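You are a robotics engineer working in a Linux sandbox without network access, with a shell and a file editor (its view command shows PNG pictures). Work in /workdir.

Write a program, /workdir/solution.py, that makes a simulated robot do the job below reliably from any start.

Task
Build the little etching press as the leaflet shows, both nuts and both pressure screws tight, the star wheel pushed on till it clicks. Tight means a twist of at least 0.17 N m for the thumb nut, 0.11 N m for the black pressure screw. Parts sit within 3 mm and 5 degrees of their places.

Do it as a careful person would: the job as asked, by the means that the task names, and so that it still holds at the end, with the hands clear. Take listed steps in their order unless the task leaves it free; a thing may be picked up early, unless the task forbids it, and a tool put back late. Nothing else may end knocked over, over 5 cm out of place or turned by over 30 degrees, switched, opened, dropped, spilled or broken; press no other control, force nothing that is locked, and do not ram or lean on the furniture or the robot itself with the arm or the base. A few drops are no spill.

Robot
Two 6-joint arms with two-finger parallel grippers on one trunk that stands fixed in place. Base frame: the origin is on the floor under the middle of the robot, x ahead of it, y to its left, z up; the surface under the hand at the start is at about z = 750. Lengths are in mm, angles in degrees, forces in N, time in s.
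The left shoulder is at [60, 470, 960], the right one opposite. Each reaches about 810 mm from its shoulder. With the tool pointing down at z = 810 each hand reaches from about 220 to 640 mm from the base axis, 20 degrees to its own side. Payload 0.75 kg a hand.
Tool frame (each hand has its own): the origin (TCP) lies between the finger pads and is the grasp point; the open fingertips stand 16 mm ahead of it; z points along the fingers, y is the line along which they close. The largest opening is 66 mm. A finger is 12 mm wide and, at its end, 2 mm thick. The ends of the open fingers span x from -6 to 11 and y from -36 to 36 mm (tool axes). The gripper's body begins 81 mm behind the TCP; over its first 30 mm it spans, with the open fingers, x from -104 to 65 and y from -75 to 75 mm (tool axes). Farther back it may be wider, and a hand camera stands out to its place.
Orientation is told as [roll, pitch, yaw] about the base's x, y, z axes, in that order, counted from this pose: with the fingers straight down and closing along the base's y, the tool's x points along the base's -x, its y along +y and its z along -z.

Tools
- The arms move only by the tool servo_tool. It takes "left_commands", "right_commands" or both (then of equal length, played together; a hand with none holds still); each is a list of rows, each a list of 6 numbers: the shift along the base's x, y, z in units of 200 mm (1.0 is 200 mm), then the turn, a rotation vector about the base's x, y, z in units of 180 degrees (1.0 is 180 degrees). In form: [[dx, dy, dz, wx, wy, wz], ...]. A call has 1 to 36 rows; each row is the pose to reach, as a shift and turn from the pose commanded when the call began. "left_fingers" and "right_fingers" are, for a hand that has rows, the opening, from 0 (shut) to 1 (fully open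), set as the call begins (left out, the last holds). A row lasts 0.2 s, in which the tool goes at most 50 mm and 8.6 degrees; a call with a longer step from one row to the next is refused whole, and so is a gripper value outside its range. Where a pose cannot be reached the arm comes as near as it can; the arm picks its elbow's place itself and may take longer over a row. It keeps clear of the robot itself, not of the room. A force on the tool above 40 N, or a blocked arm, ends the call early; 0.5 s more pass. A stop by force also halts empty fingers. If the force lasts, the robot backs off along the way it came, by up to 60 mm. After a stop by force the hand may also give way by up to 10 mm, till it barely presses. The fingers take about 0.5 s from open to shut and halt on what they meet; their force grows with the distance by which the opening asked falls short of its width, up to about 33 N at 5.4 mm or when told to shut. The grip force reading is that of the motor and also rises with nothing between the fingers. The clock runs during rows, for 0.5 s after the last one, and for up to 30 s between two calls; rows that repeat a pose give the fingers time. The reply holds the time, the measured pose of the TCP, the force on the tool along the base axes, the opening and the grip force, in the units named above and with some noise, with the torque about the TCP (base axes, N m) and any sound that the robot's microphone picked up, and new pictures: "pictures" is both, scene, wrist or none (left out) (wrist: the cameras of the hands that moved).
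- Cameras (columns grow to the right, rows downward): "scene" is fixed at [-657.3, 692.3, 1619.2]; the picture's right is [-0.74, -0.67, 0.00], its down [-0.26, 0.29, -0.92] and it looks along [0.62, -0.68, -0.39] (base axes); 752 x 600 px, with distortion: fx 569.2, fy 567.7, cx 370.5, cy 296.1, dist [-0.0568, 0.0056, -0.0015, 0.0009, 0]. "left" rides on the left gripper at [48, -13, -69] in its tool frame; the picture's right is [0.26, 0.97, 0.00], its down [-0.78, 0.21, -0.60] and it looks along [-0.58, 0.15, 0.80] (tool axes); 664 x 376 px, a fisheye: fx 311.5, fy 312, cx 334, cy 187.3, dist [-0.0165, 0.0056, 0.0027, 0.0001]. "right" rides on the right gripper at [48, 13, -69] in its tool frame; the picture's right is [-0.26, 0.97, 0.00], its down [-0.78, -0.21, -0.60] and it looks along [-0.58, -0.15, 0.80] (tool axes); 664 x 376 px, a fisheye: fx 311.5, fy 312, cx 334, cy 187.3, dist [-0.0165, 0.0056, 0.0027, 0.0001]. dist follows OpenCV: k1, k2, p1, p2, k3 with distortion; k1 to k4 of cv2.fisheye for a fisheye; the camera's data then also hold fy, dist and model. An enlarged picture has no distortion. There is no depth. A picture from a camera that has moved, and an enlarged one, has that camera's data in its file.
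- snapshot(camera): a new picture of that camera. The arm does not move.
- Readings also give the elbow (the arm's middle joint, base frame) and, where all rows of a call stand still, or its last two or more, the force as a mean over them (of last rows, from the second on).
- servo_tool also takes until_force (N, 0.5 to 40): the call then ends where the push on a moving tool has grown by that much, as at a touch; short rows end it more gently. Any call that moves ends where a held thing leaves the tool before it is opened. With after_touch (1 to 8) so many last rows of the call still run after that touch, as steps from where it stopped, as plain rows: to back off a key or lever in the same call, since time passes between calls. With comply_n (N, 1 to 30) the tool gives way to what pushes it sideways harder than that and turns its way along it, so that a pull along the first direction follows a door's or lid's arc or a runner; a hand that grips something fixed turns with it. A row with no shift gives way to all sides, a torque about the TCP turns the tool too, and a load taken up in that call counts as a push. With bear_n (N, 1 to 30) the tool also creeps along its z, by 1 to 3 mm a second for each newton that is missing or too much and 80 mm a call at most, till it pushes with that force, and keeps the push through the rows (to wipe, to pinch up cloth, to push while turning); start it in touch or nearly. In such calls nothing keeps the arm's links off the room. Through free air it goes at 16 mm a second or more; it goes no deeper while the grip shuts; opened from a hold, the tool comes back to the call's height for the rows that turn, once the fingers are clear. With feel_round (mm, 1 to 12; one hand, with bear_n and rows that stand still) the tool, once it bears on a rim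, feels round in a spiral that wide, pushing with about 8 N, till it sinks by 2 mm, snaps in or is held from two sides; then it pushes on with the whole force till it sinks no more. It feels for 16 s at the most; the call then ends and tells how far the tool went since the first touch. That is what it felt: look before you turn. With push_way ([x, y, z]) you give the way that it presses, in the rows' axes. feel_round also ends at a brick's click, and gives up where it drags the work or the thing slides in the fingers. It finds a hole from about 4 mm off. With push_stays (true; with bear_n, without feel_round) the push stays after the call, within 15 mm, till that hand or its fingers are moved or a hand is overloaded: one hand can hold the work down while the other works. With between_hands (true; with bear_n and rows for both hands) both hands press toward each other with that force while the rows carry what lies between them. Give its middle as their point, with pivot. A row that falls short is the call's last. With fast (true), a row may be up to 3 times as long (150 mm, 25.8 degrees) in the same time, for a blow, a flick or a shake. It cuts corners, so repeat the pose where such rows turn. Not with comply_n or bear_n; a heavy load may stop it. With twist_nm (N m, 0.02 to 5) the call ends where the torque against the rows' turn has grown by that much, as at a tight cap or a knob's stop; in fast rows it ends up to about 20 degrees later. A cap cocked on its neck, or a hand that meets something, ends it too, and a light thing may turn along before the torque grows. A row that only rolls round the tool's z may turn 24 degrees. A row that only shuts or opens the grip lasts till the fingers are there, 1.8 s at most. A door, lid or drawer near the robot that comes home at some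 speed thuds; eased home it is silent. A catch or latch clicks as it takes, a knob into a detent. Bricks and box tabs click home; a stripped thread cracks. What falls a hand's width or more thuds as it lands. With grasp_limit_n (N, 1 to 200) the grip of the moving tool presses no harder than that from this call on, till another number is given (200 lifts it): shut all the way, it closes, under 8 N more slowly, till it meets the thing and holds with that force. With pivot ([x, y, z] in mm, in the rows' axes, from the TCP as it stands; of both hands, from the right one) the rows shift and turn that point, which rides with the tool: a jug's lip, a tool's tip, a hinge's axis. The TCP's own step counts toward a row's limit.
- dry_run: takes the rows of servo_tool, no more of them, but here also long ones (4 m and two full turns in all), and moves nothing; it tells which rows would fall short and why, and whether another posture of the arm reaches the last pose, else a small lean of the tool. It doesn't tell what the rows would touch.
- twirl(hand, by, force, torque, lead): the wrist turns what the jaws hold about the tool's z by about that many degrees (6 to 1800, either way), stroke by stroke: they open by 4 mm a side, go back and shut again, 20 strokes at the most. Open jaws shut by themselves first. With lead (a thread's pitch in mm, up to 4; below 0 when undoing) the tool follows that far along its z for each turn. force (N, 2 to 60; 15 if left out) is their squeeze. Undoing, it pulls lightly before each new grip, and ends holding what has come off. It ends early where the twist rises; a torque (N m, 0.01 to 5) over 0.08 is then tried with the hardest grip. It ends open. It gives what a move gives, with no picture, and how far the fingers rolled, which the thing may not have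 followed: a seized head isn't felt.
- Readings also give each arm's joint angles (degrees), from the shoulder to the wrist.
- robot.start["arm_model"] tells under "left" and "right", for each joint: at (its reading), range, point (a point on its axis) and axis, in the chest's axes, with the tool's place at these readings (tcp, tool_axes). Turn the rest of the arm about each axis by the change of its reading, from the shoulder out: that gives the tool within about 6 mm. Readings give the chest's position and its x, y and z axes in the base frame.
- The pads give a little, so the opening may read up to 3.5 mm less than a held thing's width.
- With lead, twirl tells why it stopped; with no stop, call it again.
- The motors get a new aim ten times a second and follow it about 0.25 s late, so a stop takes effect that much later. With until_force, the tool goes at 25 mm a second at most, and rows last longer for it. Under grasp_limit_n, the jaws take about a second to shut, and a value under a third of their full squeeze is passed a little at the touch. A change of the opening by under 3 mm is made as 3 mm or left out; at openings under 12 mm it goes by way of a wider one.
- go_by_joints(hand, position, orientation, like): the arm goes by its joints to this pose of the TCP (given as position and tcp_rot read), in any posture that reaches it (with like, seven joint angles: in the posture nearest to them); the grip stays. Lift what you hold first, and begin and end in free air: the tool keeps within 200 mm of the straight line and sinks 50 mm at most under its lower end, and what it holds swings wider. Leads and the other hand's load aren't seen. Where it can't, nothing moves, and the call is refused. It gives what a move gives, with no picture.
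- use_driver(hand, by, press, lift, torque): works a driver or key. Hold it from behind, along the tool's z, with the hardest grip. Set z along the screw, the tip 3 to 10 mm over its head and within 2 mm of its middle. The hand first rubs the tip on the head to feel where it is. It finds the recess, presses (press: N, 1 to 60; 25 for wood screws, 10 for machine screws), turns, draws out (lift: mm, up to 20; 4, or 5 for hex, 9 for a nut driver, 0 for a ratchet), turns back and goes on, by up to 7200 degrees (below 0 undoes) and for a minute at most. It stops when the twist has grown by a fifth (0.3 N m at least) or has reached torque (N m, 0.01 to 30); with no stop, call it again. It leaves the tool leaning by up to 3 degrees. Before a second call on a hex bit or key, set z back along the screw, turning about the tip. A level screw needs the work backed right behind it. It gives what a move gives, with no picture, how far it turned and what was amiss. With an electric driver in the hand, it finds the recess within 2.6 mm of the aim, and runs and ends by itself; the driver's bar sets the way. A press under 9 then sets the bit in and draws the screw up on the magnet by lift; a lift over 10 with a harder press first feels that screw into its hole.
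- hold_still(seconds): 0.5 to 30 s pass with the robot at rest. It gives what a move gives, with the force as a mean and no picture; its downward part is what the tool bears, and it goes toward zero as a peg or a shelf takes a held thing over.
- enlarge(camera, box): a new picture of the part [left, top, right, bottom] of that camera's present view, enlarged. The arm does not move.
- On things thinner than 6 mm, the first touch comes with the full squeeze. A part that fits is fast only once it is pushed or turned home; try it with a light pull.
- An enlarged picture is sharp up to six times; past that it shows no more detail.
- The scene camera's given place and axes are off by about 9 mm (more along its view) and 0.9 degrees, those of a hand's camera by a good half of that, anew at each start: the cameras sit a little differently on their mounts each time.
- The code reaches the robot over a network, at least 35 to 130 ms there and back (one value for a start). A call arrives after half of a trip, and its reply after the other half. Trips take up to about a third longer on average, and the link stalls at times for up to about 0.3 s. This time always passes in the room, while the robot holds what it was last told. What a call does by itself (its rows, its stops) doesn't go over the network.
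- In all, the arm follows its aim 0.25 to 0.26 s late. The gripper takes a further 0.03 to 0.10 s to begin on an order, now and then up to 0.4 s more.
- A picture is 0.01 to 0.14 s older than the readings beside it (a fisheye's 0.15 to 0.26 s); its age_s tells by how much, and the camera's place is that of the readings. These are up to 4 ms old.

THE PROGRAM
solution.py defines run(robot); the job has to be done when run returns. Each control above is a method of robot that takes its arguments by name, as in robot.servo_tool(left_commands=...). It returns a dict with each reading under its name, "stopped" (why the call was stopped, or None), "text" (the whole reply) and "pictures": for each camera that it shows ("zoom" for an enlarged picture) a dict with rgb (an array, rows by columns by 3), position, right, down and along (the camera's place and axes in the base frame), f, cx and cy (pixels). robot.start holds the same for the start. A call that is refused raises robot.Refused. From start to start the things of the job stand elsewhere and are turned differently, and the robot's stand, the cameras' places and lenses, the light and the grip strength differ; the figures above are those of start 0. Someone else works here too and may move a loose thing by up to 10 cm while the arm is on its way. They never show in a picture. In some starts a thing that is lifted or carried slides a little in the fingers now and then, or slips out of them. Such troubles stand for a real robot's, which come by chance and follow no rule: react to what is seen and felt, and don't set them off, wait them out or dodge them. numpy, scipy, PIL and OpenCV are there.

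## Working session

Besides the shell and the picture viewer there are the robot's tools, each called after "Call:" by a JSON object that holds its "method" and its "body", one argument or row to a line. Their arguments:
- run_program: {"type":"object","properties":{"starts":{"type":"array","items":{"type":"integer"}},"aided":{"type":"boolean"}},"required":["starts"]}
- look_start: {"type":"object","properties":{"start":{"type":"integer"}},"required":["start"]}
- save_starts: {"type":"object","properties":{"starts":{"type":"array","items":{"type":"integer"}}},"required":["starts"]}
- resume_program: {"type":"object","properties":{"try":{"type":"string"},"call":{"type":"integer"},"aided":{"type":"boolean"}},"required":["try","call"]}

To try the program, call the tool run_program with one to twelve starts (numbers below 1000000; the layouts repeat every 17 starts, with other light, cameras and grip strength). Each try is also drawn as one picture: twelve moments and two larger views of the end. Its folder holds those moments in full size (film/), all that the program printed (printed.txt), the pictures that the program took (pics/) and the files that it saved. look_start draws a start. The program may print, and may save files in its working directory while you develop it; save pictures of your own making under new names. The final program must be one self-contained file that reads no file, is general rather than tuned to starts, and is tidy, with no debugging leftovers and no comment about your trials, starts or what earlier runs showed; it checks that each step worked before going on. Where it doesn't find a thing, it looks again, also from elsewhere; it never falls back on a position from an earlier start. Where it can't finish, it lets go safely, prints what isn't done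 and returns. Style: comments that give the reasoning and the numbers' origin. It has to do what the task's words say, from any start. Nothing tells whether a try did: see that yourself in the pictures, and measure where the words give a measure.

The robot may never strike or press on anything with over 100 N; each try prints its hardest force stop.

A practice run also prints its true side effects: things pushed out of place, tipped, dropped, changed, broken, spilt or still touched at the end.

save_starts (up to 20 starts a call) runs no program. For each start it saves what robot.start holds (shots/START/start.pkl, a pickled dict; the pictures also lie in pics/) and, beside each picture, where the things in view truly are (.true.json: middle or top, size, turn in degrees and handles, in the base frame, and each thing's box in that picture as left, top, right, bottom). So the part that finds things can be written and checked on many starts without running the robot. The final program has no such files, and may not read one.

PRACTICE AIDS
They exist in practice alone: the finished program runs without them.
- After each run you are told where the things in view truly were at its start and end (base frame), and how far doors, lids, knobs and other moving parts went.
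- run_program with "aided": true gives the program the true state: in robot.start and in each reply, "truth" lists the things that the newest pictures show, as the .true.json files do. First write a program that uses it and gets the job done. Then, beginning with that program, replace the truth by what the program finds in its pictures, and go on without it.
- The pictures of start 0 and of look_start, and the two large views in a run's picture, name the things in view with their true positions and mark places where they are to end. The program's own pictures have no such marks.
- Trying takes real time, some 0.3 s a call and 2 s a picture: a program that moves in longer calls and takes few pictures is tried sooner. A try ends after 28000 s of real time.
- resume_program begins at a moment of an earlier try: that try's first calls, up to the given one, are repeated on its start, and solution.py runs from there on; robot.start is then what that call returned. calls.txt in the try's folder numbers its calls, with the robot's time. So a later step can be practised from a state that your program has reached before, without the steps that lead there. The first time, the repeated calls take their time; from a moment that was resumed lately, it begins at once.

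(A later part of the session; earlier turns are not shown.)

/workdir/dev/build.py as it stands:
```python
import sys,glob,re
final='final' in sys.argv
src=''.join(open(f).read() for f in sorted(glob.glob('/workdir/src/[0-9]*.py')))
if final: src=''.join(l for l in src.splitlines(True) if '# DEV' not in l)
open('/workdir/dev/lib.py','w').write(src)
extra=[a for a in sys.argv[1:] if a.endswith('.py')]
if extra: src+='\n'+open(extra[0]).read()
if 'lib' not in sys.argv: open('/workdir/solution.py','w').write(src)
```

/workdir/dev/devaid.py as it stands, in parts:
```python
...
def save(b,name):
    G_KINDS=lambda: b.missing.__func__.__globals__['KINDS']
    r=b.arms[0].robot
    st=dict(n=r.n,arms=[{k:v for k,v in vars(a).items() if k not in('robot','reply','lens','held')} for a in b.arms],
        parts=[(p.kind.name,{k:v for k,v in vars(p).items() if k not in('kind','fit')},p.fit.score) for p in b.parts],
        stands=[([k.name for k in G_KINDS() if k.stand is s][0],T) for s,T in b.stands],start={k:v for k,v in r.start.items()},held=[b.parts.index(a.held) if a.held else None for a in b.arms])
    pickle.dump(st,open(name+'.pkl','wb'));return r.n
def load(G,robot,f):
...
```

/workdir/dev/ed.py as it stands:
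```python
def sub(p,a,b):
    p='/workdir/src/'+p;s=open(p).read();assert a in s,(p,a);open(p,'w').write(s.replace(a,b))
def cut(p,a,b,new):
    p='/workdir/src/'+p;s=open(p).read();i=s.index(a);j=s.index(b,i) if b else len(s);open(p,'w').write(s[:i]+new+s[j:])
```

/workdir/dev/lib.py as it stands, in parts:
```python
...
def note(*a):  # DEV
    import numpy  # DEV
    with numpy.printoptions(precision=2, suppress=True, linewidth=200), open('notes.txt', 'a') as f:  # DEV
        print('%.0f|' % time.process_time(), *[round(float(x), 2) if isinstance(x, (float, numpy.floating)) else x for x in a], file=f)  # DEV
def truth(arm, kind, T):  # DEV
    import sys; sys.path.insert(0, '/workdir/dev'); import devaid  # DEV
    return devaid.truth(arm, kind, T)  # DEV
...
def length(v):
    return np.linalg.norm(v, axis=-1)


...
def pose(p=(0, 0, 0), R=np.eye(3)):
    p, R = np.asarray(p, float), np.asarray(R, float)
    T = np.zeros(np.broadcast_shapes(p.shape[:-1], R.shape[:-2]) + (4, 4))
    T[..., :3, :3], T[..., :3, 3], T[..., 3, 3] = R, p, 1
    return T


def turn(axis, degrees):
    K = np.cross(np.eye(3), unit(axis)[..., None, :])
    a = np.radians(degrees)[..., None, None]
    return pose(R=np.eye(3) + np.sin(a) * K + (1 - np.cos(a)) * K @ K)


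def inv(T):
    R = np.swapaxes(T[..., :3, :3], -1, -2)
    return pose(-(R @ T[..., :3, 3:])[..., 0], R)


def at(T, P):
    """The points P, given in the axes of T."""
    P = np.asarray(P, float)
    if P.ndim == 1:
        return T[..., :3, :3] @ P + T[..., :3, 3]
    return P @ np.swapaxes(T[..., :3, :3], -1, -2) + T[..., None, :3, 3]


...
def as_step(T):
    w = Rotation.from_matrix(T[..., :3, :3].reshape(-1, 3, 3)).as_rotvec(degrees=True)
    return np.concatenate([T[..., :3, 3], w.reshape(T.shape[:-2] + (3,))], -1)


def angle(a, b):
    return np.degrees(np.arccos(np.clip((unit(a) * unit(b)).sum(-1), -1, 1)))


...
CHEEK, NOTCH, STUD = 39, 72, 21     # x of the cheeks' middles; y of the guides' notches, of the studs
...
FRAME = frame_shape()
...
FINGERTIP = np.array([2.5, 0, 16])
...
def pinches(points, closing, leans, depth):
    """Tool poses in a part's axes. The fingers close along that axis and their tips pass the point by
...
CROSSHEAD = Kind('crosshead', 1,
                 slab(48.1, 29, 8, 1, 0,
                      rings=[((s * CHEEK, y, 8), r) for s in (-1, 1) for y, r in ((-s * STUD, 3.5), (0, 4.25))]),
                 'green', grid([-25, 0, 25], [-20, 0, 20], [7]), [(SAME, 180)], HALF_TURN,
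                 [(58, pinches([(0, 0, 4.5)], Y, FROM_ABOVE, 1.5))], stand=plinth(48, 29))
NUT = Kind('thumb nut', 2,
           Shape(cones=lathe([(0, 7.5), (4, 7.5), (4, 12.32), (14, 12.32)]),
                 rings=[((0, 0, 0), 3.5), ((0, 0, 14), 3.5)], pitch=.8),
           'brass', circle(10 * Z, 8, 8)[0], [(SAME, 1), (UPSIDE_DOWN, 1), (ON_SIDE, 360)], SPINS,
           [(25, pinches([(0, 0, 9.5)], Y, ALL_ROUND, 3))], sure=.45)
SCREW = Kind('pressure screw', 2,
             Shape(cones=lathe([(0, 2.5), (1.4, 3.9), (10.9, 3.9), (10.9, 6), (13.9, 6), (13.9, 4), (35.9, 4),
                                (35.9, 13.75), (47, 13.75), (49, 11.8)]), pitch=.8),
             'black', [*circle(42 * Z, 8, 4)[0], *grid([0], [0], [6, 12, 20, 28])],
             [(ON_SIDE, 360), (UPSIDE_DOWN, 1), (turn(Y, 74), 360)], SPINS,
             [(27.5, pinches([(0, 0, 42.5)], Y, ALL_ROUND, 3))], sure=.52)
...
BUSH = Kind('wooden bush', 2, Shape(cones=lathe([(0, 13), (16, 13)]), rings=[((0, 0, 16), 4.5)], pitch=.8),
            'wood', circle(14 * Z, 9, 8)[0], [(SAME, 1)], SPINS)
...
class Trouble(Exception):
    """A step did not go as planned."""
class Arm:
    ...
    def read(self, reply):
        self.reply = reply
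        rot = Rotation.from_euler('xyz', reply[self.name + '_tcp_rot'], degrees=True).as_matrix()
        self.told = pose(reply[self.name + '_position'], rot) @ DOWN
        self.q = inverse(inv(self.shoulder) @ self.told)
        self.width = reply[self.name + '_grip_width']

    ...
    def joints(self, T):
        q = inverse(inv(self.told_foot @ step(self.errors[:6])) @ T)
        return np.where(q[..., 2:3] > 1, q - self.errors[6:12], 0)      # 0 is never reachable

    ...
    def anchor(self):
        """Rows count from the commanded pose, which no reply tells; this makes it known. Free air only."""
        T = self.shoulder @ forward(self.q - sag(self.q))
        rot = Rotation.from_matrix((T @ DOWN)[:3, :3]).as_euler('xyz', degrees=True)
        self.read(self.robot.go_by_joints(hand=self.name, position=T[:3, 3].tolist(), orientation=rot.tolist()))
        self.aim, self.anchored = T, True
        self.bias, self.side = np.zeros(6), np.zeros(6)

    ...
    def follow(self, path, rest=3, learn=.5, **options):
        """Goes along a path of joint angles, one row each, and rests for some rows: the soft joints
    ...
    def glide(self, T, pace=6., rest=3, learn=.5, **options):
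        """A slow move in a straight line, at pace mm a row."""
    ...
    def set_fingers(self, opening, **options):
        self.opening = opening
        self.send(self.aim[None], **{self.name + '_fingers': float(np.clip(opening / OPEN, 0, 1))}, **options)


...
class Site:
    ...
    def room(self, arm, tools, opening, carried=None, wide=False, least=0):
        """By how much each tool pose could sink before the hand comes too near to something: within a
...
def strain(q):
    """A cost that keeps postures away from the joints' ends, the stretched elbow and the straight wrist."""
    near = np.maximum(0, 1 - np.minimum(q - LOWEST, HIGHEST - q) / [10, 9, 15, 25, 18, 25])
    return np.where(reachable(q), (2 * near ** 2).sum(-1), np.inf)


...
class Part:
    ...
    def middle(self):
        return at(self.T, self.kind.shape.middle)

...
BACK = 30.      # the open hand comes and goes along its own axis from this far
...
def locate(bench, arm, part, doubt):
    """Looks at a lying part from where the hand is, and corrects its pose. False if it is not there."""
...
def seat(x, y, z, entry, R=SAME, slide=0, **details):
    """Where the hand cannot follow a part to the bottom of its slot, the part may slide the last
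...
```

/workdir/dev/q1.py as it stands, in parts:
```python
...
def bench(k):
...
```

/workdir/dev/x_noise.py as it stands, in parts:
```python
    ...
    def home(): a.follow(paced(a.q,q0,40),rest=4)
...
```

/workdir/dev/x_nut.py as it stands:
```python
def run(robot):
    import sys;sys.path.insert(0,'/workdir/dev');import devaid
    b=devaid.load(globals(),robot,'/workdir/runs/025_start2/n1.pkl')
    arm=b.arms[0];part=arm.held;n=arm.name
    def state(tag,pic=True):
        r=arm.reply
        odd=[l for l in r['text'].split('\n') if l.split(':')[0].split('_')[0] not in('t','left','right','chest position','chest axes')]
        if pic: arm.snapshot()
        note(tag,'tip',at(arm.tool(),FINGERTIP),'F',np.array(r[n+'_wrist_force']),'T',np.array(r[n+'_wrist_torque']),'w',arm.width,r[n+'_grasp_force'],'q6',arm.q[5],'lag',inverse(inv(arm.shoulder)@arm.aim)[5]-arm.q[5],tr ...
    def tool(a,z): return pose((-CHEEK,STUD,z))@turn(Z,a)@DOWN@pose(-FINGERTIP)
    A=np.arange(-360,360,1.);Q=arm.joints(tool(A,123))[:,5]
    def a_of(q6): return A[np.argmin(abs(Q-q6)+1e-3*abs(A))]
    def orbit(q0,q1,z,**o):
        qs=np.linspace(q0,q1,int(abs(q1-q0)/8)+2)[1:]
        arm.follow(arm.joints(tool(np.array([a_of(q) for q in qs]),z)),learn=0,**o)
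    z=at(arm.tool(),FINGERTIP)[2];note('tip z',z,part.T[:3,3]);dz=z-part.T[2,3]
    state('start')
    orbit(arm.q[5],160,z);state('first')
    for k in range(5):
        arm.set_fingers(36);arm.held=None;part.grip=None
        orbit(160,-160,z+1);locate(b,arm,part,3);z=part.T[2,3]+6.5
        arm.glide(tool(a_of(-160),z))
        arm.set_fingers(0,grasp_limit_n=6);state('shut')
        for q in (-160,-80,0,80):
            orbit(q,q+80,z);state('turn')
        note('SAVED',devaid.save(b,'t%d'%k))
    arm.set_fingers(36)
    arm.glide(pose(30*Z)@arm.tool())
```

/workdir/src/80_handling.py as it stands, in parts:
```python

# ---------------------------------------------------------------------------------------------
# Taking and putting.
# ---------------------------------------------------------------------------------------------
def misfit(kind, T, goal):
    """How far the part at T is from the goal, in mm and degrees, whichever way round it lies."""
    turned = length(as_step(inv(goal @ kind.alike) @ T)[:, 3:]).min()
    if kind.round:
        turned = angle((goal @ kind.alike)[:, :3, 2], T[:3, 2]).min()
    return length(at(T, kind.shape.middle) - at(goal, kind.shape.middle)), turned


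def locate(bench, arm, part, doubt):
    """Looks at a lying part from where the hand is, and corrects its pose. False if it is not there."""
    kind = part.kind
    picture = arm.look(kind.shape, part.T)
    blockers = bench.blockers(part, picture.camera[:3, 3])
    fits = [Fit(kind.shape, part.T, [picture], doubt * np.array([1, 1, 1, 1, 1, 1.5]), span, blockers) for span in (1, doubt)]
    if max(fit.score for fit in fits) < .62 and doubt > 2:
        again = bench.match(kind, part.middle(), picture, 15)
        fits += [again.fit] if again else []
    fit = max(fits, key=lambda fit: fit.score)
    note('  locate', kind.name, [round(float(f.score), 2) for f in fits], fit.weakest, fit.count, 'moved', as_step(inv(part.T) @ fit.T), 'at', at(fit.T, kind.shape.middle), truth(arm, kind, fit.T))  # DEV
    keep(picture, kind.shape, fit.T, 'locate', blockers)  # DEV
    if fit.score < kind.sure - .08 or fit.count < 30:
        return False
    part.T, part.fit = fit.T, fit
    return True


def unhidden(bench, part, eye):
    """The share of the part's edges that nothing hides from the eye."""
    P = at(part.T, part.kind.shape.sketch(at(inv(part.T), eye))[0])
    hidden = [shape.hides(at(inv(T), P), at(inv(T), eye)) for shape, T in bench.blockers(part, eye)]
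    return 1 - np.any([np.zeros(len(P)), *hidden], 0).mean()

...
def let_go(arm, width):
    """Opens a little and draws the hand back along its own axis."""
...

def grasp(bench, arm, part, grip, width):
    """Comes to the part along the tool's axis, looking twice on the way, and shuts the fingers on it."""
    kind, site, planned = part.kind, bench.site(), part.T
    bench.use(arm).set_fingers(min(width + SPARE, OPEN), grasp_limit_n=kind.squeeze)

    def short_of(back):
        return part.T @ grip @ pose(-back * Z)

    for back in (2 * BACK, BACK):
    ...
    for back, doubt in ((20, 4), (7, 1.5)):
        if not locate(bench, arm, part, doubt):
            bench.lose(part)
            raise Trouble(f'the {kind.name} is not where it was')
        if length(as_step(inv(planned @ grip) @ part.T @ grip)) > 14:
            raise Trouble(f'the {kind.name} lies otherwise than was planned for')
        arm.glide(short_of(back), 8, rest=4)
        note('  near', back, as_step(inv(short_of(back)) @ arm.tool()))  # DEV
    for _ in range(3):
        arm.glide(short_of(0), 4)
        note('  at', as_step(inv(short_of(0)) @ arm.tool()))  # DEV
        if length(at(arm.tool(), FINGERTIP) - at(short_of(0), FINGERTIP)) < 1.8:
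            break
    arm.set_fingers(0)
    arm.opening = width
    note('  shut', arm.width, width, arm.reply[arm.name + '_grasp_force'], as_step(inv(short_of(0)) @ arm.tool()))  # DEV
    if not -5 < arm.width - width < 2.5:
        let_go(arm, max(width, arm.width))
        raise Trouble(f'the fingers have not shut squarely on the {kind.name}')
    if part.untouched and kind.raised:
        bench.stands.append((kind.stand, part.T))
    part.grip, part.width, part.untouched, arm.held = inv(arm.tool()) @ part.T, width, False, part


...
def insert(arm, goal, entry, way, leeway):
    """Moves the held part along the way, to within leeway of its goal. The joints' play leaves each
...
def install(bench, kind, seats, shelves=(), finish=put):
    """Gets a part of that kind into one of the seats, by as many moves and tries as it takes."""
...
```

```bash
cd /workdir; cut -c1-230 runs/026_start2/notes.txt | grep -v "pic " | sed 's/  */ /g; s/ tilt [0-9]* \[\]//; s/moved.*\] at/at/'
```

```text
1| tip z 126.99 [-38.31 20.73 120.6 ]
1| start tip [-39.33 20.85 126.99] F [2.4 0.3 3.6] T [-0.13 0.03 -0.1 ] w 23.8 32.9 q6 132.35 lag -0.53 TRUE [-39 21 125] yaw 7.0 tilt 0 ['3.09 times; it has an f, cx and cy of its own']
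1| first tip [-38.9 21.56 126.45] F [ 5.5 -6.4 -1.4] T [ 0.35 -0.08 0.01] w 23.5 32.8 q6 160.58 lag -0.17 TRUE [-39 21 125] yaw -20.0 tilt 0 ["left joints allow a turn about the tool's z of: [10.0, -330.0]"]
1| locate thumb nut [0.58, 0.58] 0.47 190 at [-38.56 20.63 126.37] TRUE [-39 21 125] yaw -20.0 tilt 0
1| shut tip [-38.85 22.74 124.99] F [-2.1 3.8 -0.5] T [-0.04 -0.13 -0.06] w 23.8 6.9 q6 -160.3 lag -0.49 TRUE [-39 21 125] yaw -20.0 tilt 0 ["left joints allow a turn about the tool's z of: [330.0, -10.0]"]
1| turn tip [-37.14 22.06 124.87] F [-2.3 2.7 -0.4] T [-0.02 0.01 0.12] w 23.8 6.8 q6 -80.87 lag 0.47 TRUE [-39 21 125] yaw -99.0 tilt 0 ["left joints allow a turn about the tool's z of: [250.0, -90.0]"]
1| turn tip [-37.1 20.06 124.63] F [-2. 2. -3.4] T [-0.11 -0.06 0.11] w 23.8 6.8 q6 -0.25 lag 0.55 TRUE [-39 21 125] yaw 179.0 tilt 0 ["left joints allow a turn about the tool's z of: [170.0, -170.0]"]
1| turn tip [-39.2 20.02 124.56] F [ 4.1 -3.5 -3.4] T [-0.02 0.02 0.08] w 23.8 6.6 q6 79.47 lag 0.57 TRUE [-39 21 125] yaw 99.0 tilt 0 ["left joints allow a turn about the tool's z of: [90.0, -250.0]"]
1| turn tip [-39.58 22.09 124.36] F [ 2.8 -4.9 -2.2] T [0.15 0.04 0.09] w 23.8 7.0 q6 160.03 lag 0.2 TRUE [-39 21 124] yaw 19.0 tilt 0 ["left joints allow a turn about the tool's z of: [10.0, -330.0]"]
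1| SAVED 771
1| locate thumb nut [0.61, 0.61] 0.46 190 at [-38.58 20.79 125.48] TRUE [-39 21 124] yaw 19.0 tilt 0
1| shut tip [-38.14 20.74 125.92] F [ 1.1 -0.1 -0.3] T [ 0.04 -0.06 -0.07] w 24.5 6.2 q6 -160.5 lag -0.47 TRUE [-39 21 124] yaw 21.0 tilt 0 ["left joints allow a turn about the tool's z of: [330.0, -10.0]"]
1| turn tip [-38.38 21.13 125.66] F [-4.3 4.5 0.3] T [ 0.02 -0.08 0.04] w 24.5 6.7 q6 -80.31 lag -0.18 TRUE [-39 21 124] yaw -58.0 tilt 0 ["left joints allow a turn about the tool's z of: [250.0, -90.0]"]
1| turn tip [-38.45 21.63 125.35] F [-2.3 2.7 1.9] T [-0.03 0.04 0.11] w 24.5 6.8 q6 -0.06 lag 0.27 TRUE [-39 21 124] yaw -139.0 tilt 0 ["left joints allow a turn about the tool's z of: [170.0, -170.0]"]
1| turn tip [-37.98 21.53 125.23] F [ 2.6 -1.6 -0.7] T [-0.12 -0.03 0.1 ] w 24.5 7.1 q6 79.41 lag 0.53 TRUE [-39 21 124] yaw 142.0 tilt 0 ["left joints allow a turn about the tool's z of: [90.0, -250.0]"]
1| turn tip [-37.99 21. 125.14] F [ 3.1 -3.7 0.2] T [ 0. -0.09 0.09] w 24.5 6.9 q6 160.21 lag -0.08 TRUE [-39 21 124] yaw 62.0 tilt 0 ["left joints allow a turn about the tool's z of: [10.0, -330.0]"]
1| SAVED 787
1| locate thumb nut [0.6, 0.6] 0.44 190 at [-38.84 20.57 124.64] TRUE [-39 21 124] yaw 62.0 tilt 0
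1| shut tip [-37.93 20.93 123.51] F [ 2.7 -1.5 3.7] T [ 0.07 0.04 -0.05] w 24.1 7.1 q6 -160.59 lag -0.48 TRUE [-39 21 124] yaw 62.0 tilt 0 ["left joints allow a turn about the tool's z of: [330.0, -10.0]"]
1| turn tip [-37.61 21.7 123.58] F [-4.6 4.1 -1.8] T [ 0.01 -0.07 0.06] w 23.8 5.9 q6 -80.46 lag 0.01 TRUE [-39 21 123] yaw -11.0 tilt 0 ["left joints allow a turn about the tool's z of: [250.0, -90.0]"]
1| turn tip [-37.53 20.86 123.54] F [-2.1 1.3 0.3] T [-0.05 0.06 0.12] w 23.8 5.6 q6 -0.22 lag 0.49 TRUE [-39 21 123] yaw -92.0 tilt 0 ["left joints allow a turn about the tool's z of: [170.0, -170.0]"]
1| turn tip [-38.8 20.76 123.36] F [ 4.9 -4.9 -2.3] T [-0.04 -0.04 0.12] w 23.8 6.1 q6 79.82 lag 0.17 TRUE [-39 21 123] yaw -172.0 tilt 0 ["left joints allow a turn about the tool's z of: [90.0, -250.0]"]
1| turn tip [-38.99 21.44 123.36] F [ 4.5 -6.2 -2.2] T [ 0.16 -0.03 0.09] w 23.8 5.7 q6 160.2 lag -0.02 TRUE [-39 21 123] yaw 108.0 tilt 0 ["left joints allow a turn about the tool's z of: [10.0, -330.0]"]
1| SAVED 803
2| locate thumb nut [0.61, 0.61] 0.45 190 at [-38.87 20.43 123.86] TRUE [-39 21 123] yaw 108.0 tilt 0
2| shut tip [-38.55 21.35 123.61] F [ 3.4 -3. 0.5] T [ 0.03 -0.07 -0.01] w 24.5 6.5 q6 -160.53 lag -0.49 TRUE [-39 21 123] yaw 108.0 tilt 0 ["left joints allow a turn about the tool's z of: [330.0, -10.0]"]
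2| turn tip [-38.1 21.73 123.46] F [-3.1 1.6 0.9] T [0.02 0.06 0.08] w 24.5 7.0 q6 -80.37 lag -0.09 TRUE [-39 21 123] yaw 29.0 tilt 0 ["left joints allow a turn about the tool's z of: [250.0, -90.0]"]
2| turn tip [-38.09 21.15 123.12] F [-2.8 2.3 1.4] T [-0.06 0.04 0.09] w 24.5 7.1 q6 0.03 lag 0.21 TRUE [-39 21 122] yaw -52.0 tilt 0 ["left joints allow a turn about the tool's z of: [170.0, -170.0]"]
2| turn tip [-38.34 20.98 122.73] F [ 6.3 -5.2 0.8] T [-0.03 0.05 0.1 ] w 24.5 6.7 q6 79.67 lag 0.31 TRUE [-39 21 122] yaw -132.0 tilt 0 ["left joints allow a turn about the tool's z of: [90.0, -250.0]"]
2| turn tip [-38.47 21.22 123.03] F [ 2.8 -2.9 1.2] T [ 0.07 -0.01 0.11] w 24.5 7.0 q6 160.2 lag -0.03 TRUE [-39 21 122] yaw 148.0 tilt 0 ["left joints allow a turn about the tool's z of: [10.0, -330.0]"]
2| SAVED 819
2| locate thumb nut [0.58, 0.58] 0.46 190 at [-38.79 20.57 122.87] TRUE [-39 21 122] yaw 148.0 tilt 0
2| shut tip [-37.98 20.58 122.02] F [ 5.4 -4.7 0.6] T [0.11 0. 0.01] w 24.5 4.1 q6 -160.5 lag -0.54 TRUE [-39 21 122] yaw 148.0 tilt 0 ["left joints allow a turn about the tool's z of: [330.0, -10.0]"]
2| turn tip [-37.28 22.02 122.26] F [-0.3 -0.1 -0.4] T [ 0.08 -0.05 0.09] w 23.8 6.4 q6 -80.69 lag 0.22 TRUE [-39 21 122] yaw 80.0 tilt 0 ["left joints allow a turn about the tool's z of: [250.0, -90.0]"]
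2| turn tip [-37.45 20.64 122.11] F [-4.1 4.1 0. ] T [-0.19 -0.05 0.07] w 23.8 6.2 q6 0.13 lag 0.1 TRUE [-39 21 121] yaw -2.0 tilt 0 ["left joints allow a turn about the tool's z of: [170.0, -170.0]"]
2| turn tip [-39.16 20.49 121.84] F [ 6.3 -5.6 0.8] T [-0.12 0. 0.1 ] w 23.8 6.7 q6 79.67 lag 0.29 TRUE [-39 21 121] yaw -81.0 tilt 0 ["left joints allow a turn about the tool's z of: [90.0, -250.0]"]
2| turn tip [-39.57 21.81 121.63] F [ 0.7 -1.7 -0.8] T [ 0.05 -0.05 0.1 ] w 23.8 6.2 q6 159.82 lag 0.33 TRUE [-39 21 121] yaw -161.0 tilt 0 ["left joints allow a turn about the tool's z of: [10.0, -330.0]"]
2| SAVED 835
```

```bash
cd /workdir/dev; python - <<'EOF'
s=open('x_nut.py').read()
s=s.replace("025_start2/n1.pkl","026_start2/t4.pkl").replace("part=arm.held;","part=min((p for p in b.parts if p.kind is NUT),key=lambda p:length(p.middle()));")
s=s.replace("not in('t',","not in('t',").replace("'chest axes')]","'chest axes') and 'joints allow' not in l and 'times;' not in l]")
s=s[:s.index("    z=at(arm.tool()")]+'''    z=121.
    def again(F):
        arm.set_fingers(36)
        orbit(arm.q[5],-160,z+1);locate(b,arm,part,3)
        arm.glide(tool(a_of(-160),z))
        arm.set_fingers(0,grasp_limit_n=F);state('shut %g'%F)
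    for k in range(3):
        again(6)
        for q in (-160,0):
            orbit(q,q+160,z);state('turn')
    note('SAVED',devaid.save(b,'u0'))
    for F in (9,13,18,25,200):
        again(F)
        for q0,q in ((-160,-150),(-150,-140),(-140,-110),(-110,-50)):
            orbit(q0,q,z);state('turn')
    arm.set_fingers(36)
    arm.glide(pose(30*Z)@arm.tool())
'''
open('x_nut.py','w').write(s)
EOF
python build.py x_nut.py && echo built
```

```text
built
```

Call:
{"method": "resume_program", "body": {
  "try": "026_start2",
  "call": 835,
  "aided": true
}}

```text
start 2: the program crashed; ended at 1336 s after 35 calls; force stops 1, the hardest at 40 N; side effects: none; picture: runs/027_start2/film.png
truly, at the start (base frame, mm): short bearing block middle [323.0, 189.0, 766.0], turned -3.0 degrees; tall bearing block middle [245.0, -200.0, 773.0], turned 62.0 degrees; guide roller middle [380.0, 390.0, 775.0], turned -90.0 degrees; short bearing block middle [294.0, 376.0, 766.0], turned 104.0 degrees; tall bearing block middle [265.0, 14.0, 773.0], turned 177.0 degrees; guide roller middle [380.0, 455.0, 775.0], turned -90.0 degrees; lower roller middle [385.0, 300.0, 782.0], turned -90.0 degrees; long-shafted roller middle [384.0, -100.0, 782.0], turned -90.0 degrees; little press bed middle [510.0, 380.0, 773.0], turned -90.0 degrees; felt pad middle [285.0, 100.0, 772.0], turned -90.0 degrees; crosshead middle [400.0, -195.0, 773.0], turned -90.0 degrees; thumb nut middle [250.0, -266.0, 767.0], turned -4.0 degrees; thumb nut middle [294.0, -56.0, 767.0], turned 1.0 degrees; black pressure screw middle [334.0, -253.0, 774.0], turned 146.0 degrees; black pressure screw middle [503.0, -316.0, 774.0], turned -135.0 degrees; little star wheel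 middle [583.0, -173.0, 771.0], turned 0.0 degrees
truly, at the end (base frame, mm): short bearing block middle [412.0, 100.0, 782.0], turned -93.0 degrees; tall bearing block middle [412.0, 100.0, 852.0], turned -93.0 degrees; guide roller middle [455.0, 170.0, 799.0], turned 87.0 degrees; guide roller middle [445.0, 26.0, 799.0], turned 87.0 degrees; lower roller middle [452.0, 98.0, 792.0], turned 87.0 degrees; long-shafted roller middle [440.0, 99.0, 835.0], turned -93.0 degrees; little press bed middle [453.0, 96.0, 811.0], turned -95.0 degrees; felt pad middle [451.0, 100.0, 818.0], turned 88.0 degrees; crosshead middle [450.0, 97.0, 873.0], turned 87.0 degrees; thumb nut middle [250.0, -266.0, 767.0], turned -4.0 degrees; thumb nut middle [413.0, 121.0, 884.0], turned -1.0 degrees; black pressure screw middle [335.0, -252.0, 775.0], turned 62.0 degrees; black pressure screw middle [504.0, -318.0, 775.0], turned -48.0 degrees; little star wheel middle [583.0, -175.0, 771.0], turned -1.0 degrees; little press frame middle [451.0, 98.0, 825.0], turned -93.0 degrees; little press work board middle [400.0, 100.0, 763.0], turned -90.0 degrees
Traceback (most recent call last):
  File "solution.py", line 1729, in run
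    orbit(q,q+160,z);state('turn')
    ~~~~~^^^^^^^^^^^
  File "solution.py", line 1719, in orbit
    arm.follow(arm.joints(tool(np.array([a_of(q) for q in qs]),z)),learn=0,**o)
    ~~~~~~~~~~^^^^^^^^^^^^^^^^^^^^^^^^^^^^^^^^^^^^^^^^^^^^^^^^^^^^^^^^^^^^^^^^^
  File "solution.py", line 818, in follow
    self.send(np.array(rows[:n]), **options)
    ~~~~~~~~~^^^^^^^^^^^^^^^^^^^^^^^^^^^^^^^
  File "solution.py", line 804, in send
    raise Trouble(f"the {self.name} arm was stopped: {self.reply['stopped']}")
<run_path>.Trouble: the left arm was stopped: stopped in row 22 (left hand): the force on the tool passed its limit at 40 N (the readings are from after the stop); the commanded pose is now the measured one
```

```bash
cd /workdir; cut -c1-230 runs/027_start2/notes.txt | grep -v "pic " | sed 's/  */ /g; s/ tilt [0-9]* \[\]//; s/moved.*\] at/at/'; tail -3 runs/027_start2/calls.txt | cut -c1-200; ls runs/027_start2/pics | tail -3
```

```text
1| locate thumb nut [0.59, 0.59] 0.46 190 at [-38.75 20.75 122.06] TRUE [-39 21 121] yaw -161.0 tilt 0
1| shut 6 tip [-38.16 21. 120.5 ] F [-4.5 5.3 1. ] T [-0.01 -0.05 0.04] w 24.5 6.7 q6 -160.78 lag -0.27 TRUE [-39 21 121] yaw -161.0
1| turn tip [-38.49 21.52 120.58] F [-2.7 2.4 0.2] T [-0.11 0.01 0.07] w 24.5 7.1 q6 0.07 lag 0.29 TRUE [-39 21 121] yaw 38.0
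1| turn tip [-38.29 21.29 120.45] F [ 7.4 -7.8 -0.4] T [ 0.07 -0.03 0.09] w 24.5 6.9 q6 160.2 lag 0.08 TRUE [-39 21 120] yaw -121.0
1| locate thumb nut [0.57, 0.58] 0.46 190 at [-38.85 20.66 120.77] TRUE [-39 21 120] yaw -121.0 tilt 0
1| shut 6 tip [-38.68 22.28 120.19] F [ 2.2 -1.2 5.1] T [ 0.05 0.02 -0.02] w 24.5 6.9 q6 -160.33 lag -0.59 TRUE [-39 21 120] yaw -120.0
1| turn tip [-37.22 20.58 120.75] F [-1.9 2.4 -1.3] T [-0.14 -0.06 0.12] w 23.8 5.1 q6 -0.01 lag 0.24 TRUE [-39 21 120] yaw 88.0
1| turn tip [-38.24 21.48 120.94] F [ 6.2 -6.1 -1. ] T [0.11 0.02 0.1 ] w 24.5 5.9 q6 159.95 lag 0.21 TRUE [-39 21 119] yaw 7.0
2| locate thumb nut [0.59, 0.59] 0.5 190 at [-38.99 20.89 120.39] TRUE [-39 21 119] yaw 7.0 tilt 0
2| shut 6 tip [-38.35 21.17 120.9 ] F [ 5.3 -3.9 -0.6] T [-0.02 0.09 -0.06] w 23.8 6.7 q6 -160.56 lag -0.48 TRUE [-39 21 119] yaw 7.0
2| turn tip [-34.13 13.15 123.42] F [ 5.8 -6.2 -0.5] T [-0.24 -0.18 0.11] w 21.8 4.8 q6 0.16 lag -0.11 TRUE [-42 21 119] yaw 0.0
868 1331.3 s servo_tool
869 1331.3 s snapshot
870 1336.2 s servo_tool
931_left.png
933_left.json
933_left.png
```

```bash
cd /workdir/dev
python - <<'EOF'
s=open('x_nut.py').read()
s=s.replace("truth(arm,NUT,part.T) if pic else ''","(truth(arm,NUT,part.T),truth(arm,CROSSHEAD,pose(105*Z))) if pic else ''")
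s=s[:s.index("    for k in range(3):")]+'''    def stroke(q0,q1,rate,tw):
        qs=np.linspace(q0,q1,int(abs(q1-q0)/rate)+2)[1:]
        try: arm.follow(arm.joints(tool(np.array([a_of(0)-q for q in qs]),z)),rest=0,learn=0,twist_nm=tw);return False
        except Trouble as t: note(str(t)[:300]);return True
    for k in range(4):
        again(14)
        s=stroke(-160,160,8,.1);state('turn')
        if s: break
    arm.read(arm.robot.hold_still(seconds=1));state('still')
    arm.set_fingers(36);state('open')
    arm.glide(pose(30*Z)@arm.tool(),learn=0);note(inv(tool(0,z))[:3,3]*0,at(arm.tool(),FINGERTIP));arm.anchor()
    note('SAVED',devaid.save(b,'u0'))
    for tw in (.15,.2,.3,.4,.6,.9):
        orbit(arm.q[5],0,z+25);arm.glide(tool(a_of(0),z));arm.glide(tool(a_of(0),z))
        arm.set_fingers(0,grasp_limit_n=200);state('shut')
        s=stroke(0,30,.9,tw);state('tw %g'%tw)
        arm.set_fingers(36);arm.glide(pose(30*Z)@arm.tool(),learn=0);arm.anchor()
'''
open('x_nut.py','w').write(s)
EOF
python build.py x_nut.py && echo built
```

```text
built
```

Call:
{"method": "resume_program", "body": {
  "try": "026_start2",
  "call": 835,
  "aided": true
}}

```text
start 2: the program ran to its end; ended at 1450 s after 100 calls; force stops 0; side effects: none; picture: runs/028_start2/film.png
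truly, at the start (base frame, mm): short bearing block middle [323.0, 189.0, 766.0], turned -3.0 degrees; tall bearing block middle [245.0, -200.0, 773.0], turned 62.0 degrees; guide roller middle [380.0, 390.0, 775.0], turned -90.0 degrees; short bearing block middle [294.0, 376.0, 766.0], turned 104.0 degrees; tall bearing block middle [265.0, 14.0, 773.0], turned 177.0 degrees; guide roller middle [380.0, 455.0, 775.0], turned -90.0 degrees; lower roller middle [385.0, 300.0, 782.0], turned -90.0 degrees; long-shafted roller middle [384.0, -100.0, 782.0], turned -90.0 degrees; little press bed middle [510.0, 380.0, 773.0], turned -90.0 degrees; felt pad middle [285.0, 100.0, 772.0], turned -90.0 degrees; crosshead middle [400.0, -195.0, 773.0], turned -90.0 degrees; thumb nut middle [250.0, -266.0, 767.0], turned -4.0 degrees; thumb nut middle [294.0, -56.0, 767.0], turned 1.0 degrees; black pressure screw middle [334.0, -253.0, 774.0], turned 146.0 degrees; black pressure screw middle [503.0, -316.0, 774.0], turned -135.0 degrees; little star wheel middle [583.0, -173.0, 771.0], turned 0.0 degrees
truly, at the end (base frame, mm): short bearing block middle [416.0, 99.0, 782.0], turned -90.0 degrees; tall bearing block middle [416.0, 100.0, 852.0], turned -90.0 degrees; guide roller middle [456.0, 171.0, 799.0], turned 90.0 degrees; long-shafted roller middle [444.0, 100.0, 835.0], turned -90.0 degrees; little press bed middle [457.0, 97.0, 811.0], turned -92.0 degrees; felt pad middle [455.0, 101.0, 818.0], turned 90.0 degrees; crosshead middle [454.0, 99.0, 873.0], turned 90.0 degrees; thumb nut middle [250.0, -266.0, 767.0], turned -4.0 degrees; thumb nut middle [416.0, 121.0, 884.0], turned -15.0 degrees; black pressure screw middle [335.0, -252.0, 775.0], turned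 62.0 degrees; black pressure screw middle [504.0, -318.0, 775.0], turned -48.0 degrees; little star wheel middle [582.0, -175.0, 771.0], turned -1.0 degrees; little press frame middle [455.0, 100.0, 825.0], turned -90.0 degrees; little press work board middle [400.0, 100.0, 763.0], turned -90.0 degrees; little press leaflet middle [700.0, 182.0, 883.0], turned -90.0 degrees
```

```bash
cd /workdir; cut -c1-330 runs/028_start2/notes.txt | grep -v "pic " | sed "s/  */ /g; s/ tilt [0-9]*//g; s/moved.*\] at/at/; s/\['stopped.*//; s/the left arm was stopped: //; s/TRUE//g"
```

```text
1| locate thumb nut [0.59, 0.59] 0.49 190 at [-38.98 20.86 121.69]  [-39 21 121] yaw -161.0
1| shut 14 tip [-38.61 21.83 118.53] F [-0.9 3.2 0.3] T [-0.09 -0.02 -0.1 ] w 24.1 11.8 q6 -160.33 lag -0.72 (' [-39 21 121] yaw -160.0', ' [ -1 -1 108] yaw 90.0') []
1| turn tip [-38.96 21.49 118.71] F [ 4.1 -5. -7.6] T [-0.08 -0.14 0.1 ] w 24.1 11.4 q6 159.93 lag 0.17 (' [-39 21 120] yaw -121.0', ' [ -1 -1 108] yaw 90.0') []
1| locate thumb nut [0.58, 0.58] 0.45 191 at [-38.66 20.7 121. ]  [-39 21 120] yaw -121.0
1| shut 14 tip [-38.12 21.47 122.59] F [ 1.9 -1.9 4.2] T [ 0.09 0.05 -0.02] w 24.1 12.3 q6 -160.56 lag -0.55 (' [-39 21 120] yaw -120.0', ' [ -1 -1 108] yaw 90.0') []
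1| turn tip [-38.46 21.43 121.03] F [ 2.5 -3. -2.2] T [-0.06 -0.06 0.22] w 24.1 14.0 q6 160.0 lag 0.09 (' [-39 21 119] yaw 1.0', ' [ -1 -1 108] yaw 90.0') []
1| locate thumb nut [0.61, 0.61] 0.44 190 at [-38.93 20.66 120.64]  [-39 21 119] yaw 1.0
1| shut 14 tip [-38.19 21. 121.58] F [-0.6 1.9 2.9] T [ 0.02 0.14 -0.08] w 24.1 11.7 q6 -160.58 lag -0.54 (' [-39 21 119] yaw 1.0', ' [ -1 -1 108] yaw 90.0') []
1| stopped in row 3 (left hand): the torque grew by the amount asked; the commanded pose is now the measured one
1| turn tip [-38.27 21.39 121.83] F [-0.7 0.7 0.4] T [-0.01 0.04 -0.13] w 23.8 12.8 q6 -150.86 lag 0.0 (' [-39 21 119] yaw 1.0', ' [ -1 -1 108] yaw 90.0') 
1| still tip [-38.27 21.39 121.93] F [-1.7 0.9 -0.5] T [-0.07 -0.04 -0.11] w 23.8 12.1 q6 -150.96 lag 0.1 (' [-39 21 119] yaw 1.0', ' [ -1 -1 108] yaw 90.0') []
1| open tip [-38.68 21.05 121.95] F [-1.3 1.8 0.2] T [ 0. -0.04 -0.07] w 35.7 0.1 q6 -151.03 lag 0.17 (' [-39 21 119] yaw 1.0', ' [ -1 -1 108] yaw 90.0') []
1| [-0. -0. 0.] [-38.54 21.33 148.15]
1| SAVED 875
1| shut tip [-38.95 21.91 121.77] F [-4.1 6.3 0. ] T [ 0.06 -0.25 0.14] w 23.5 33.0 q6 0.4 lag 0.32 (' [-39 21 119] yaw 1.0', ' [ -1 -1 108] yaw 90.0') []
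1| stopped in row 3 (left hand): the torque grew by the amount asked; the commanded pose is now the measured one
1| tw 0.15 tip [-38.92 21.95 121.88] F [-1.2 1.4 -0.6] T [ 0.09 -0.21 -0.11] w 23.5 32.3 q6 1.61 lag 0.0 (' [-39 21 119] yaw 0.0', ' [ -1 -1 108] yaw 90.0') 
2| shut tip [-37.74 21.03 120.71] F [ 2.5 -1.9 5.7] T [0.09 0.18 0.06] w 23.5 33.3 q6 0.43 lag 0.26 (' [-39 21 119] yaw 0.0', ' [ -1 -1 108] yaw 90.0') []
2| tw 0.2 tip [-38.73 23.07 120.93] F [ 6.3 -4.6 -0.9] T [ 0.1 -0.05 0.16] w 23.5 33.3 q6 30.02 lag 0.54 (' [-39 21 119] yaw -9.0', ' [ -1 -1 108] yaw 90.0') []
2| shut tip [-38.48 21.66 120.73] F [-1.4 2.5 1.4] T [-0.22 -0.03 0.01] w 23.5 32.8 q6 0.35 lag 0.28 (' [-39 21 119] yaw -9.0', ' [ -1 -1 108] yaw 90.0') []
2| stopped in row 15 (left hand): the torque grew by the amount asked; the commanded pose is now the measured one
2| tw 0.3 tip [-38.85 22.37 120.36] F [-0.9 2.1 -1. ] T [ 0.05 -0.08 -0.17] w 23.5 33.2 q6 11.69 lag -0.0 (' [-39 21 119] yaw -10.0', ' [ -1 -1 108] yaw 90.0') 
2| shut tip [-38.68 21.86 120.73] F [ 0.9 -0.2 4.7] T [ 0.14 -0.02 -0.07] w 23.5 33.0 q6 0.45 lag -0.25 (' [-39 21 119] yaw -10.0', ' [ -1 -1 108] yaw 90.0') []
2| tw 0.4 tip [-38.37 21.17 120.42] F [ 4.4 -3.8 -1.6] T [ 0.07 -0.08 0.23] w 23.8 32.5 q6 29.86 lag 0.56 (' [-39 21 119] yaw -12.0', ' [ -1 -1 108] yaw 90.0') []
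2| shut tip [-38.25 21.25 121.22] F [0.6 0.7 2.5] T [ 0.03 0.02 -0.06] w 23.8 33.1 q6 0.44 lag -0.26 (' [-39 21 119] yaw -12.0', ' [ -1 -1 108] yaw 90.0') []
2| tw 0.6 tip [-38.33 21.75 121.13] F [ 3.4 -2.9 -1.6] T [-0.01 0.04 0.33] w 23.8 33.1 q6 29.58 lag 0.84 (' [-39 21 119] yaw -14.0', ' [ -1 -1 108] yaw 90.0') []
2| shut tip [-39.48 22.42 120.37] F [ 0.5 -0.4 3.9] T [-0.14 0.21 -0.15] w 23.8 32.7 q6 0.35 lag -0.18 (' [-39 21 119] yaw -14.0', ' [ -1 -1 108] yaw 90.0') []
2| tw 0.9 tip [-39.52 26.28 120.85] F [-2. 4.8 -4.1] T [-0.03 0. 0.16] w 23.5 33.1 q6 29.39 lag 1.04 (' [-39 21 119] yaw -15.0', ' [ -1 -1 108] yaw 90.0') []
```

```bash
cd /workdir/dev
cat > /tmp/e2.py <<'EOF'
import sys; sys.path.insert(0,'/workdir/dev')
from ed import *
cut('80_handling.py','''    for _ in range(3):
        arm.glide(short_of(0), 4)''','''    if part.untouched and kind.raised:''','''    shut_at(arm, short_of(0), width)
''')
sub('80_handling.py','def grasp(','''def shut_at(arm, T, width):
    """Brings the fingertips to within 2 mm of their place, if three tries do, and shuts them on a thing."""
    for _ in range(3):
        arm.glide(T, 4)
        note('  at', as_step(inv(T) @ arm.tool()))  # DEV
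        if length(at(arm.tool(), FINGERTIP) - at(T, FINGERTIP)) < 2:
            break
    arm.set_fingers(0)
    arm.opening = width
    note('  shut', arm.width, width, arm.reply[arm.name + '_grasp_force'], as_step(inv(T) @ arm.tool()))  # DEV
    if not -5 < arm.width - width < 2.5:
        let_go(arm, max(width, arm.width))
        raise Trouble('the fingers have not shut squarely on the part')


def grasp(''')
open('/workdir/src/85_threads.py','w').write('''

# ---------------------------------------------------------------------------------------------
# Nuts and screws. The arms seldom reach far enough to stand upright over them, so the hand leans
# and swings round the thread's axis, in strokes as long as its joints allow.
# ---------------------------------------------------------------------------------------------
def longest_stroke(bench, part, home):
    """The arm, and the tool poses of its clockwise stroke in the part's axes, 4 degrees apart."""
    site, width, options = bench.site(part), part.kind.widths[0], []
    for arm in bench.arms:
        for grip in pinches([part.kind.rim * Z], Y, np.arange(0, 68, 7.5), 6):
            stroke = turn(Z, -np.arange(0, 720, 4)) @ grip
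            tools = home @ stroke
            q = arm.joints(tools)
            ok = (strain(q) < 1) & np.r_[True, abs(np.diff(q, axis=0)).max(1) < 12]
            for back, spare in ((0, 0), (0, 14), (BACK, 14)):
                ok[ok] = site.room(arm, tools[ok] @ pose(-back * Z), width + spare) > 0
            ends = np.flatnonzero(~np.r_[False, ok, False])
            k = np.diff(ends).argmax()
            options.append((np.diff(ends)[k] - angle(grip[:3, 2], -Z) / 15, arm, stroke[ends[k]:ends[k + 1] - 1]))
    note('strokes', [4 * len(o[2]) for o in options])  # DEV
    return max(options, key=lambda option: option[0])[1:]


def twist(arm, tools, limit):
    """Turns through these poses, a row each. True if the twist rose by limit N m on the way."""
    try:
        arm.follow(arm.joints(tools), rest=0, learn=0, twist_nm=limit)
        return False
    except Trouble:
        if 'torque' not in arm.reply['stopped']:
            raise
        return True
''')
EOF
python /tmp/e2.py && cat > x_nut.py <<'EOF'
NUT.rim,SCREW.rim=10.5,43
def screw_down(b,part,home,extra=4):
    kind=part.kind;width=kind.widths[0]
    arm,stroke=longest_stroke(b,part,home);n=arm.name
    note('STROKE',n,4*len(stroke),'lean',angle(stroke[0][:3,2],-Z),arm.joints(home@stroke[[0,-1]]))
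    def axis(): return pose(np.r_[home[:2,3],part.middle()[2]-kind.shape.middle[2]])
    def spin():
        y=arm.tool()[:3,1];return np.degrees(np.arctan2(y[1],y[0]))
    def state(tag):
        r=arm.reply
        odd=[l for l in r['text'].split('\n') if l.split(':')[0].split('_')[0] not in('t','left','right','chest position','chest axes','stopped') and 'joints allow' not in l]
        note(tag,'off',at(arm.tool(),FINGERTIP-6*Z)-at(axis(),kind.rim*Z),'F',np.array(r[n+'_wrist_force']),'Tz',r[n+'_wrist_torque'][2],'w',arm.width,odd)
    part.T=axis()
    grasp(b,arm,part,stroke[0],width);arm.held=part.grip=None
    slow=0
    for k in range(70):
        a0=spin();down=pose(-2*Z)@axis()
        if slow: s=twist(arm,down@turn(Z,-np.arange(1,31.))@stroke[0],.2)
        else: s=twist(arm,down@stroke[2::2],.12)
        went=(a0-spin()+20)%360-20
        state('STR %d slow %d stop %d went %.0f'%(k,slow,s,went))
        arm.set_fingers(width+14)
        i=min(int(max(went,0)/4),len(stroke)-1)
        arm.follow(arm.joints(axis()@stroke[i::-1][::2][:-1].reshape(-1,4,4)).tolist()+[arm.joints(axis()@stroke[0])],rest=4)
        locate(b,arm,part,2)
        if slow or s and axis()[2,3]<home[2,3]+2.5: slow+=1
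        if slow>extra: break
        shut_at(arm,axis()@stroke[0],width)
    let_go(arm,width)
def run(robot):
    import sys;sys.path.insert(0,'/workdir/dev');import devaid
    b=devaid.load(globals(),robot,'/workdir/runs/024_start5/s11.pkl')
    for k,(kind,x,y,z,e,h) in enumerate([(NUT,CHEEK,-STUD,119.5,6.5,113),(SCREW,CHEEK,0,107,6,102)]):
        shelves=[p.T@pose(5.1*Z) for p in b.parts if p.kind is BUSH]*(kind is SCREW)
        part=install(b,kind,[seat(x,y,z,e,within=(5,9))],shelves)
        note('SAVED',devaid.save(b,'p%d'%k))
        screw_down(b,part,pose((x,y,h)))
        note('SAVED',devaid.save(b,'q%d'%k))
EOF
python build.py x_nut.py && echo built
```

```text
built
```

Call:
{"method": "resume_program", "body": {
  "try": "024_start5",
  "call": 698,
  "aided": true
}}

```text
start 5: the program crashed; ended at 2385 s after 669 calls; force stops 0; side effects: minipress screw1 is still touched; picture: runs/029_start5/film.png
truly, at the start (base frame, mm): short bearing block middle [343.0, 143.0, 766.0], turned -9.0 degrees; tall bearing block middle [365.0, -444.0, 759.0], turned 39.0 degrees; guide roller middle [480.0, 290.0, 775.0], turned -90.0 degrees; short bearing block middle [371.0, 341.0, 766.0], turned -78.0 degrees; tall bearing block middle [469.0, -155.0, 773.0], turned 23.0 degrees; guide roller middle [480.0, 355.0, 775.0], turned -90.0 degrees; lower roller middle [485.0, 200.0, 782.0], turned -90.0 degrees; long-shafted roller middle [484.0, -200.0, 782.0], turned -90.0 degrees; little press bed middle [610.0, 280.0, 773.0], turned -90.0 degrees; felt pad middle [385.0, 0.0, 772.0], turned -90.0 degrees; crosshead middle [500.0, -295.0, 773.0], turned -90.0 degrees; thumb nut middle [458.0, -397.0, 767.0], turned 167.0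 degrees; thumb nut middle [441.0, -110.0, 767.0], turned 156.0 degrees; black pressure screw middle [625.0, -423.0, 774.0], turned -124.0 degrees; black pressure screw middle [575.0, -150.0, 774.0], turned -91.0 degrees; little star wheel middle [632.0, -332.0, 778.0], turned -178.0 degrees
truly, at the end (base frame, mm): short bearing block middle [598.0, -4.0, 782.0], turned 88.0 degrees; guide roller middle [555.0, -74.0, 799.0], turned -92.0 degrees; short bearing block middle [520.0, -1.0, 782.0], turned -92.0 degrees; tall bearing block middle [520.0, 0.0, 852.0], turned 88.0 degrees; guide roller middle [561.0, 70.0, 799.0], turned -92.0 degrees; lower roller middle [559.0, -2.0, 792.0], turned 88.0 degrees; long-shafted roller middle [548.0, -1.0, 835.0], turned -92.0 degrees; little press bed middle [557.0, 0.0, 811.0], turned -90.0 degrees; felt pad middle [558.0, 0.0, 818.0], turned -90.0 degrees; crosshead middle [560.0, -3.0, 873.0], turned -92.0 degrees; thumb nut middle [459.0, -396.0, 767.0], turned 167.0 degrees; thumb nut middle [597.0, -25.0, 884.0], turned 178.0 degrees; black pressure screw middle [592.0, -1.0, 909.0], turned 135.0 degrees; black pressure screw middle [579.0, -149.0, 775.0], turned -2.0 degrees; little star wheel middle [633.0, -331.0, 778.0], turned -178.0 degrees; little press frame middle [559.0, -2.0, 825.0], turned -92.0 degrees
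Traceback (most recent call last):
  File "solution.py", line 1777, in run
    part=install(b,kind,[seat(x,y,z,e,within=(5,9))],shelves)
  File "solution.py", line 1647, in install
    raise Trouble(f'the {kind.name} is not in place')
<run_path>.Trouble: the pressure screw is not in place
```

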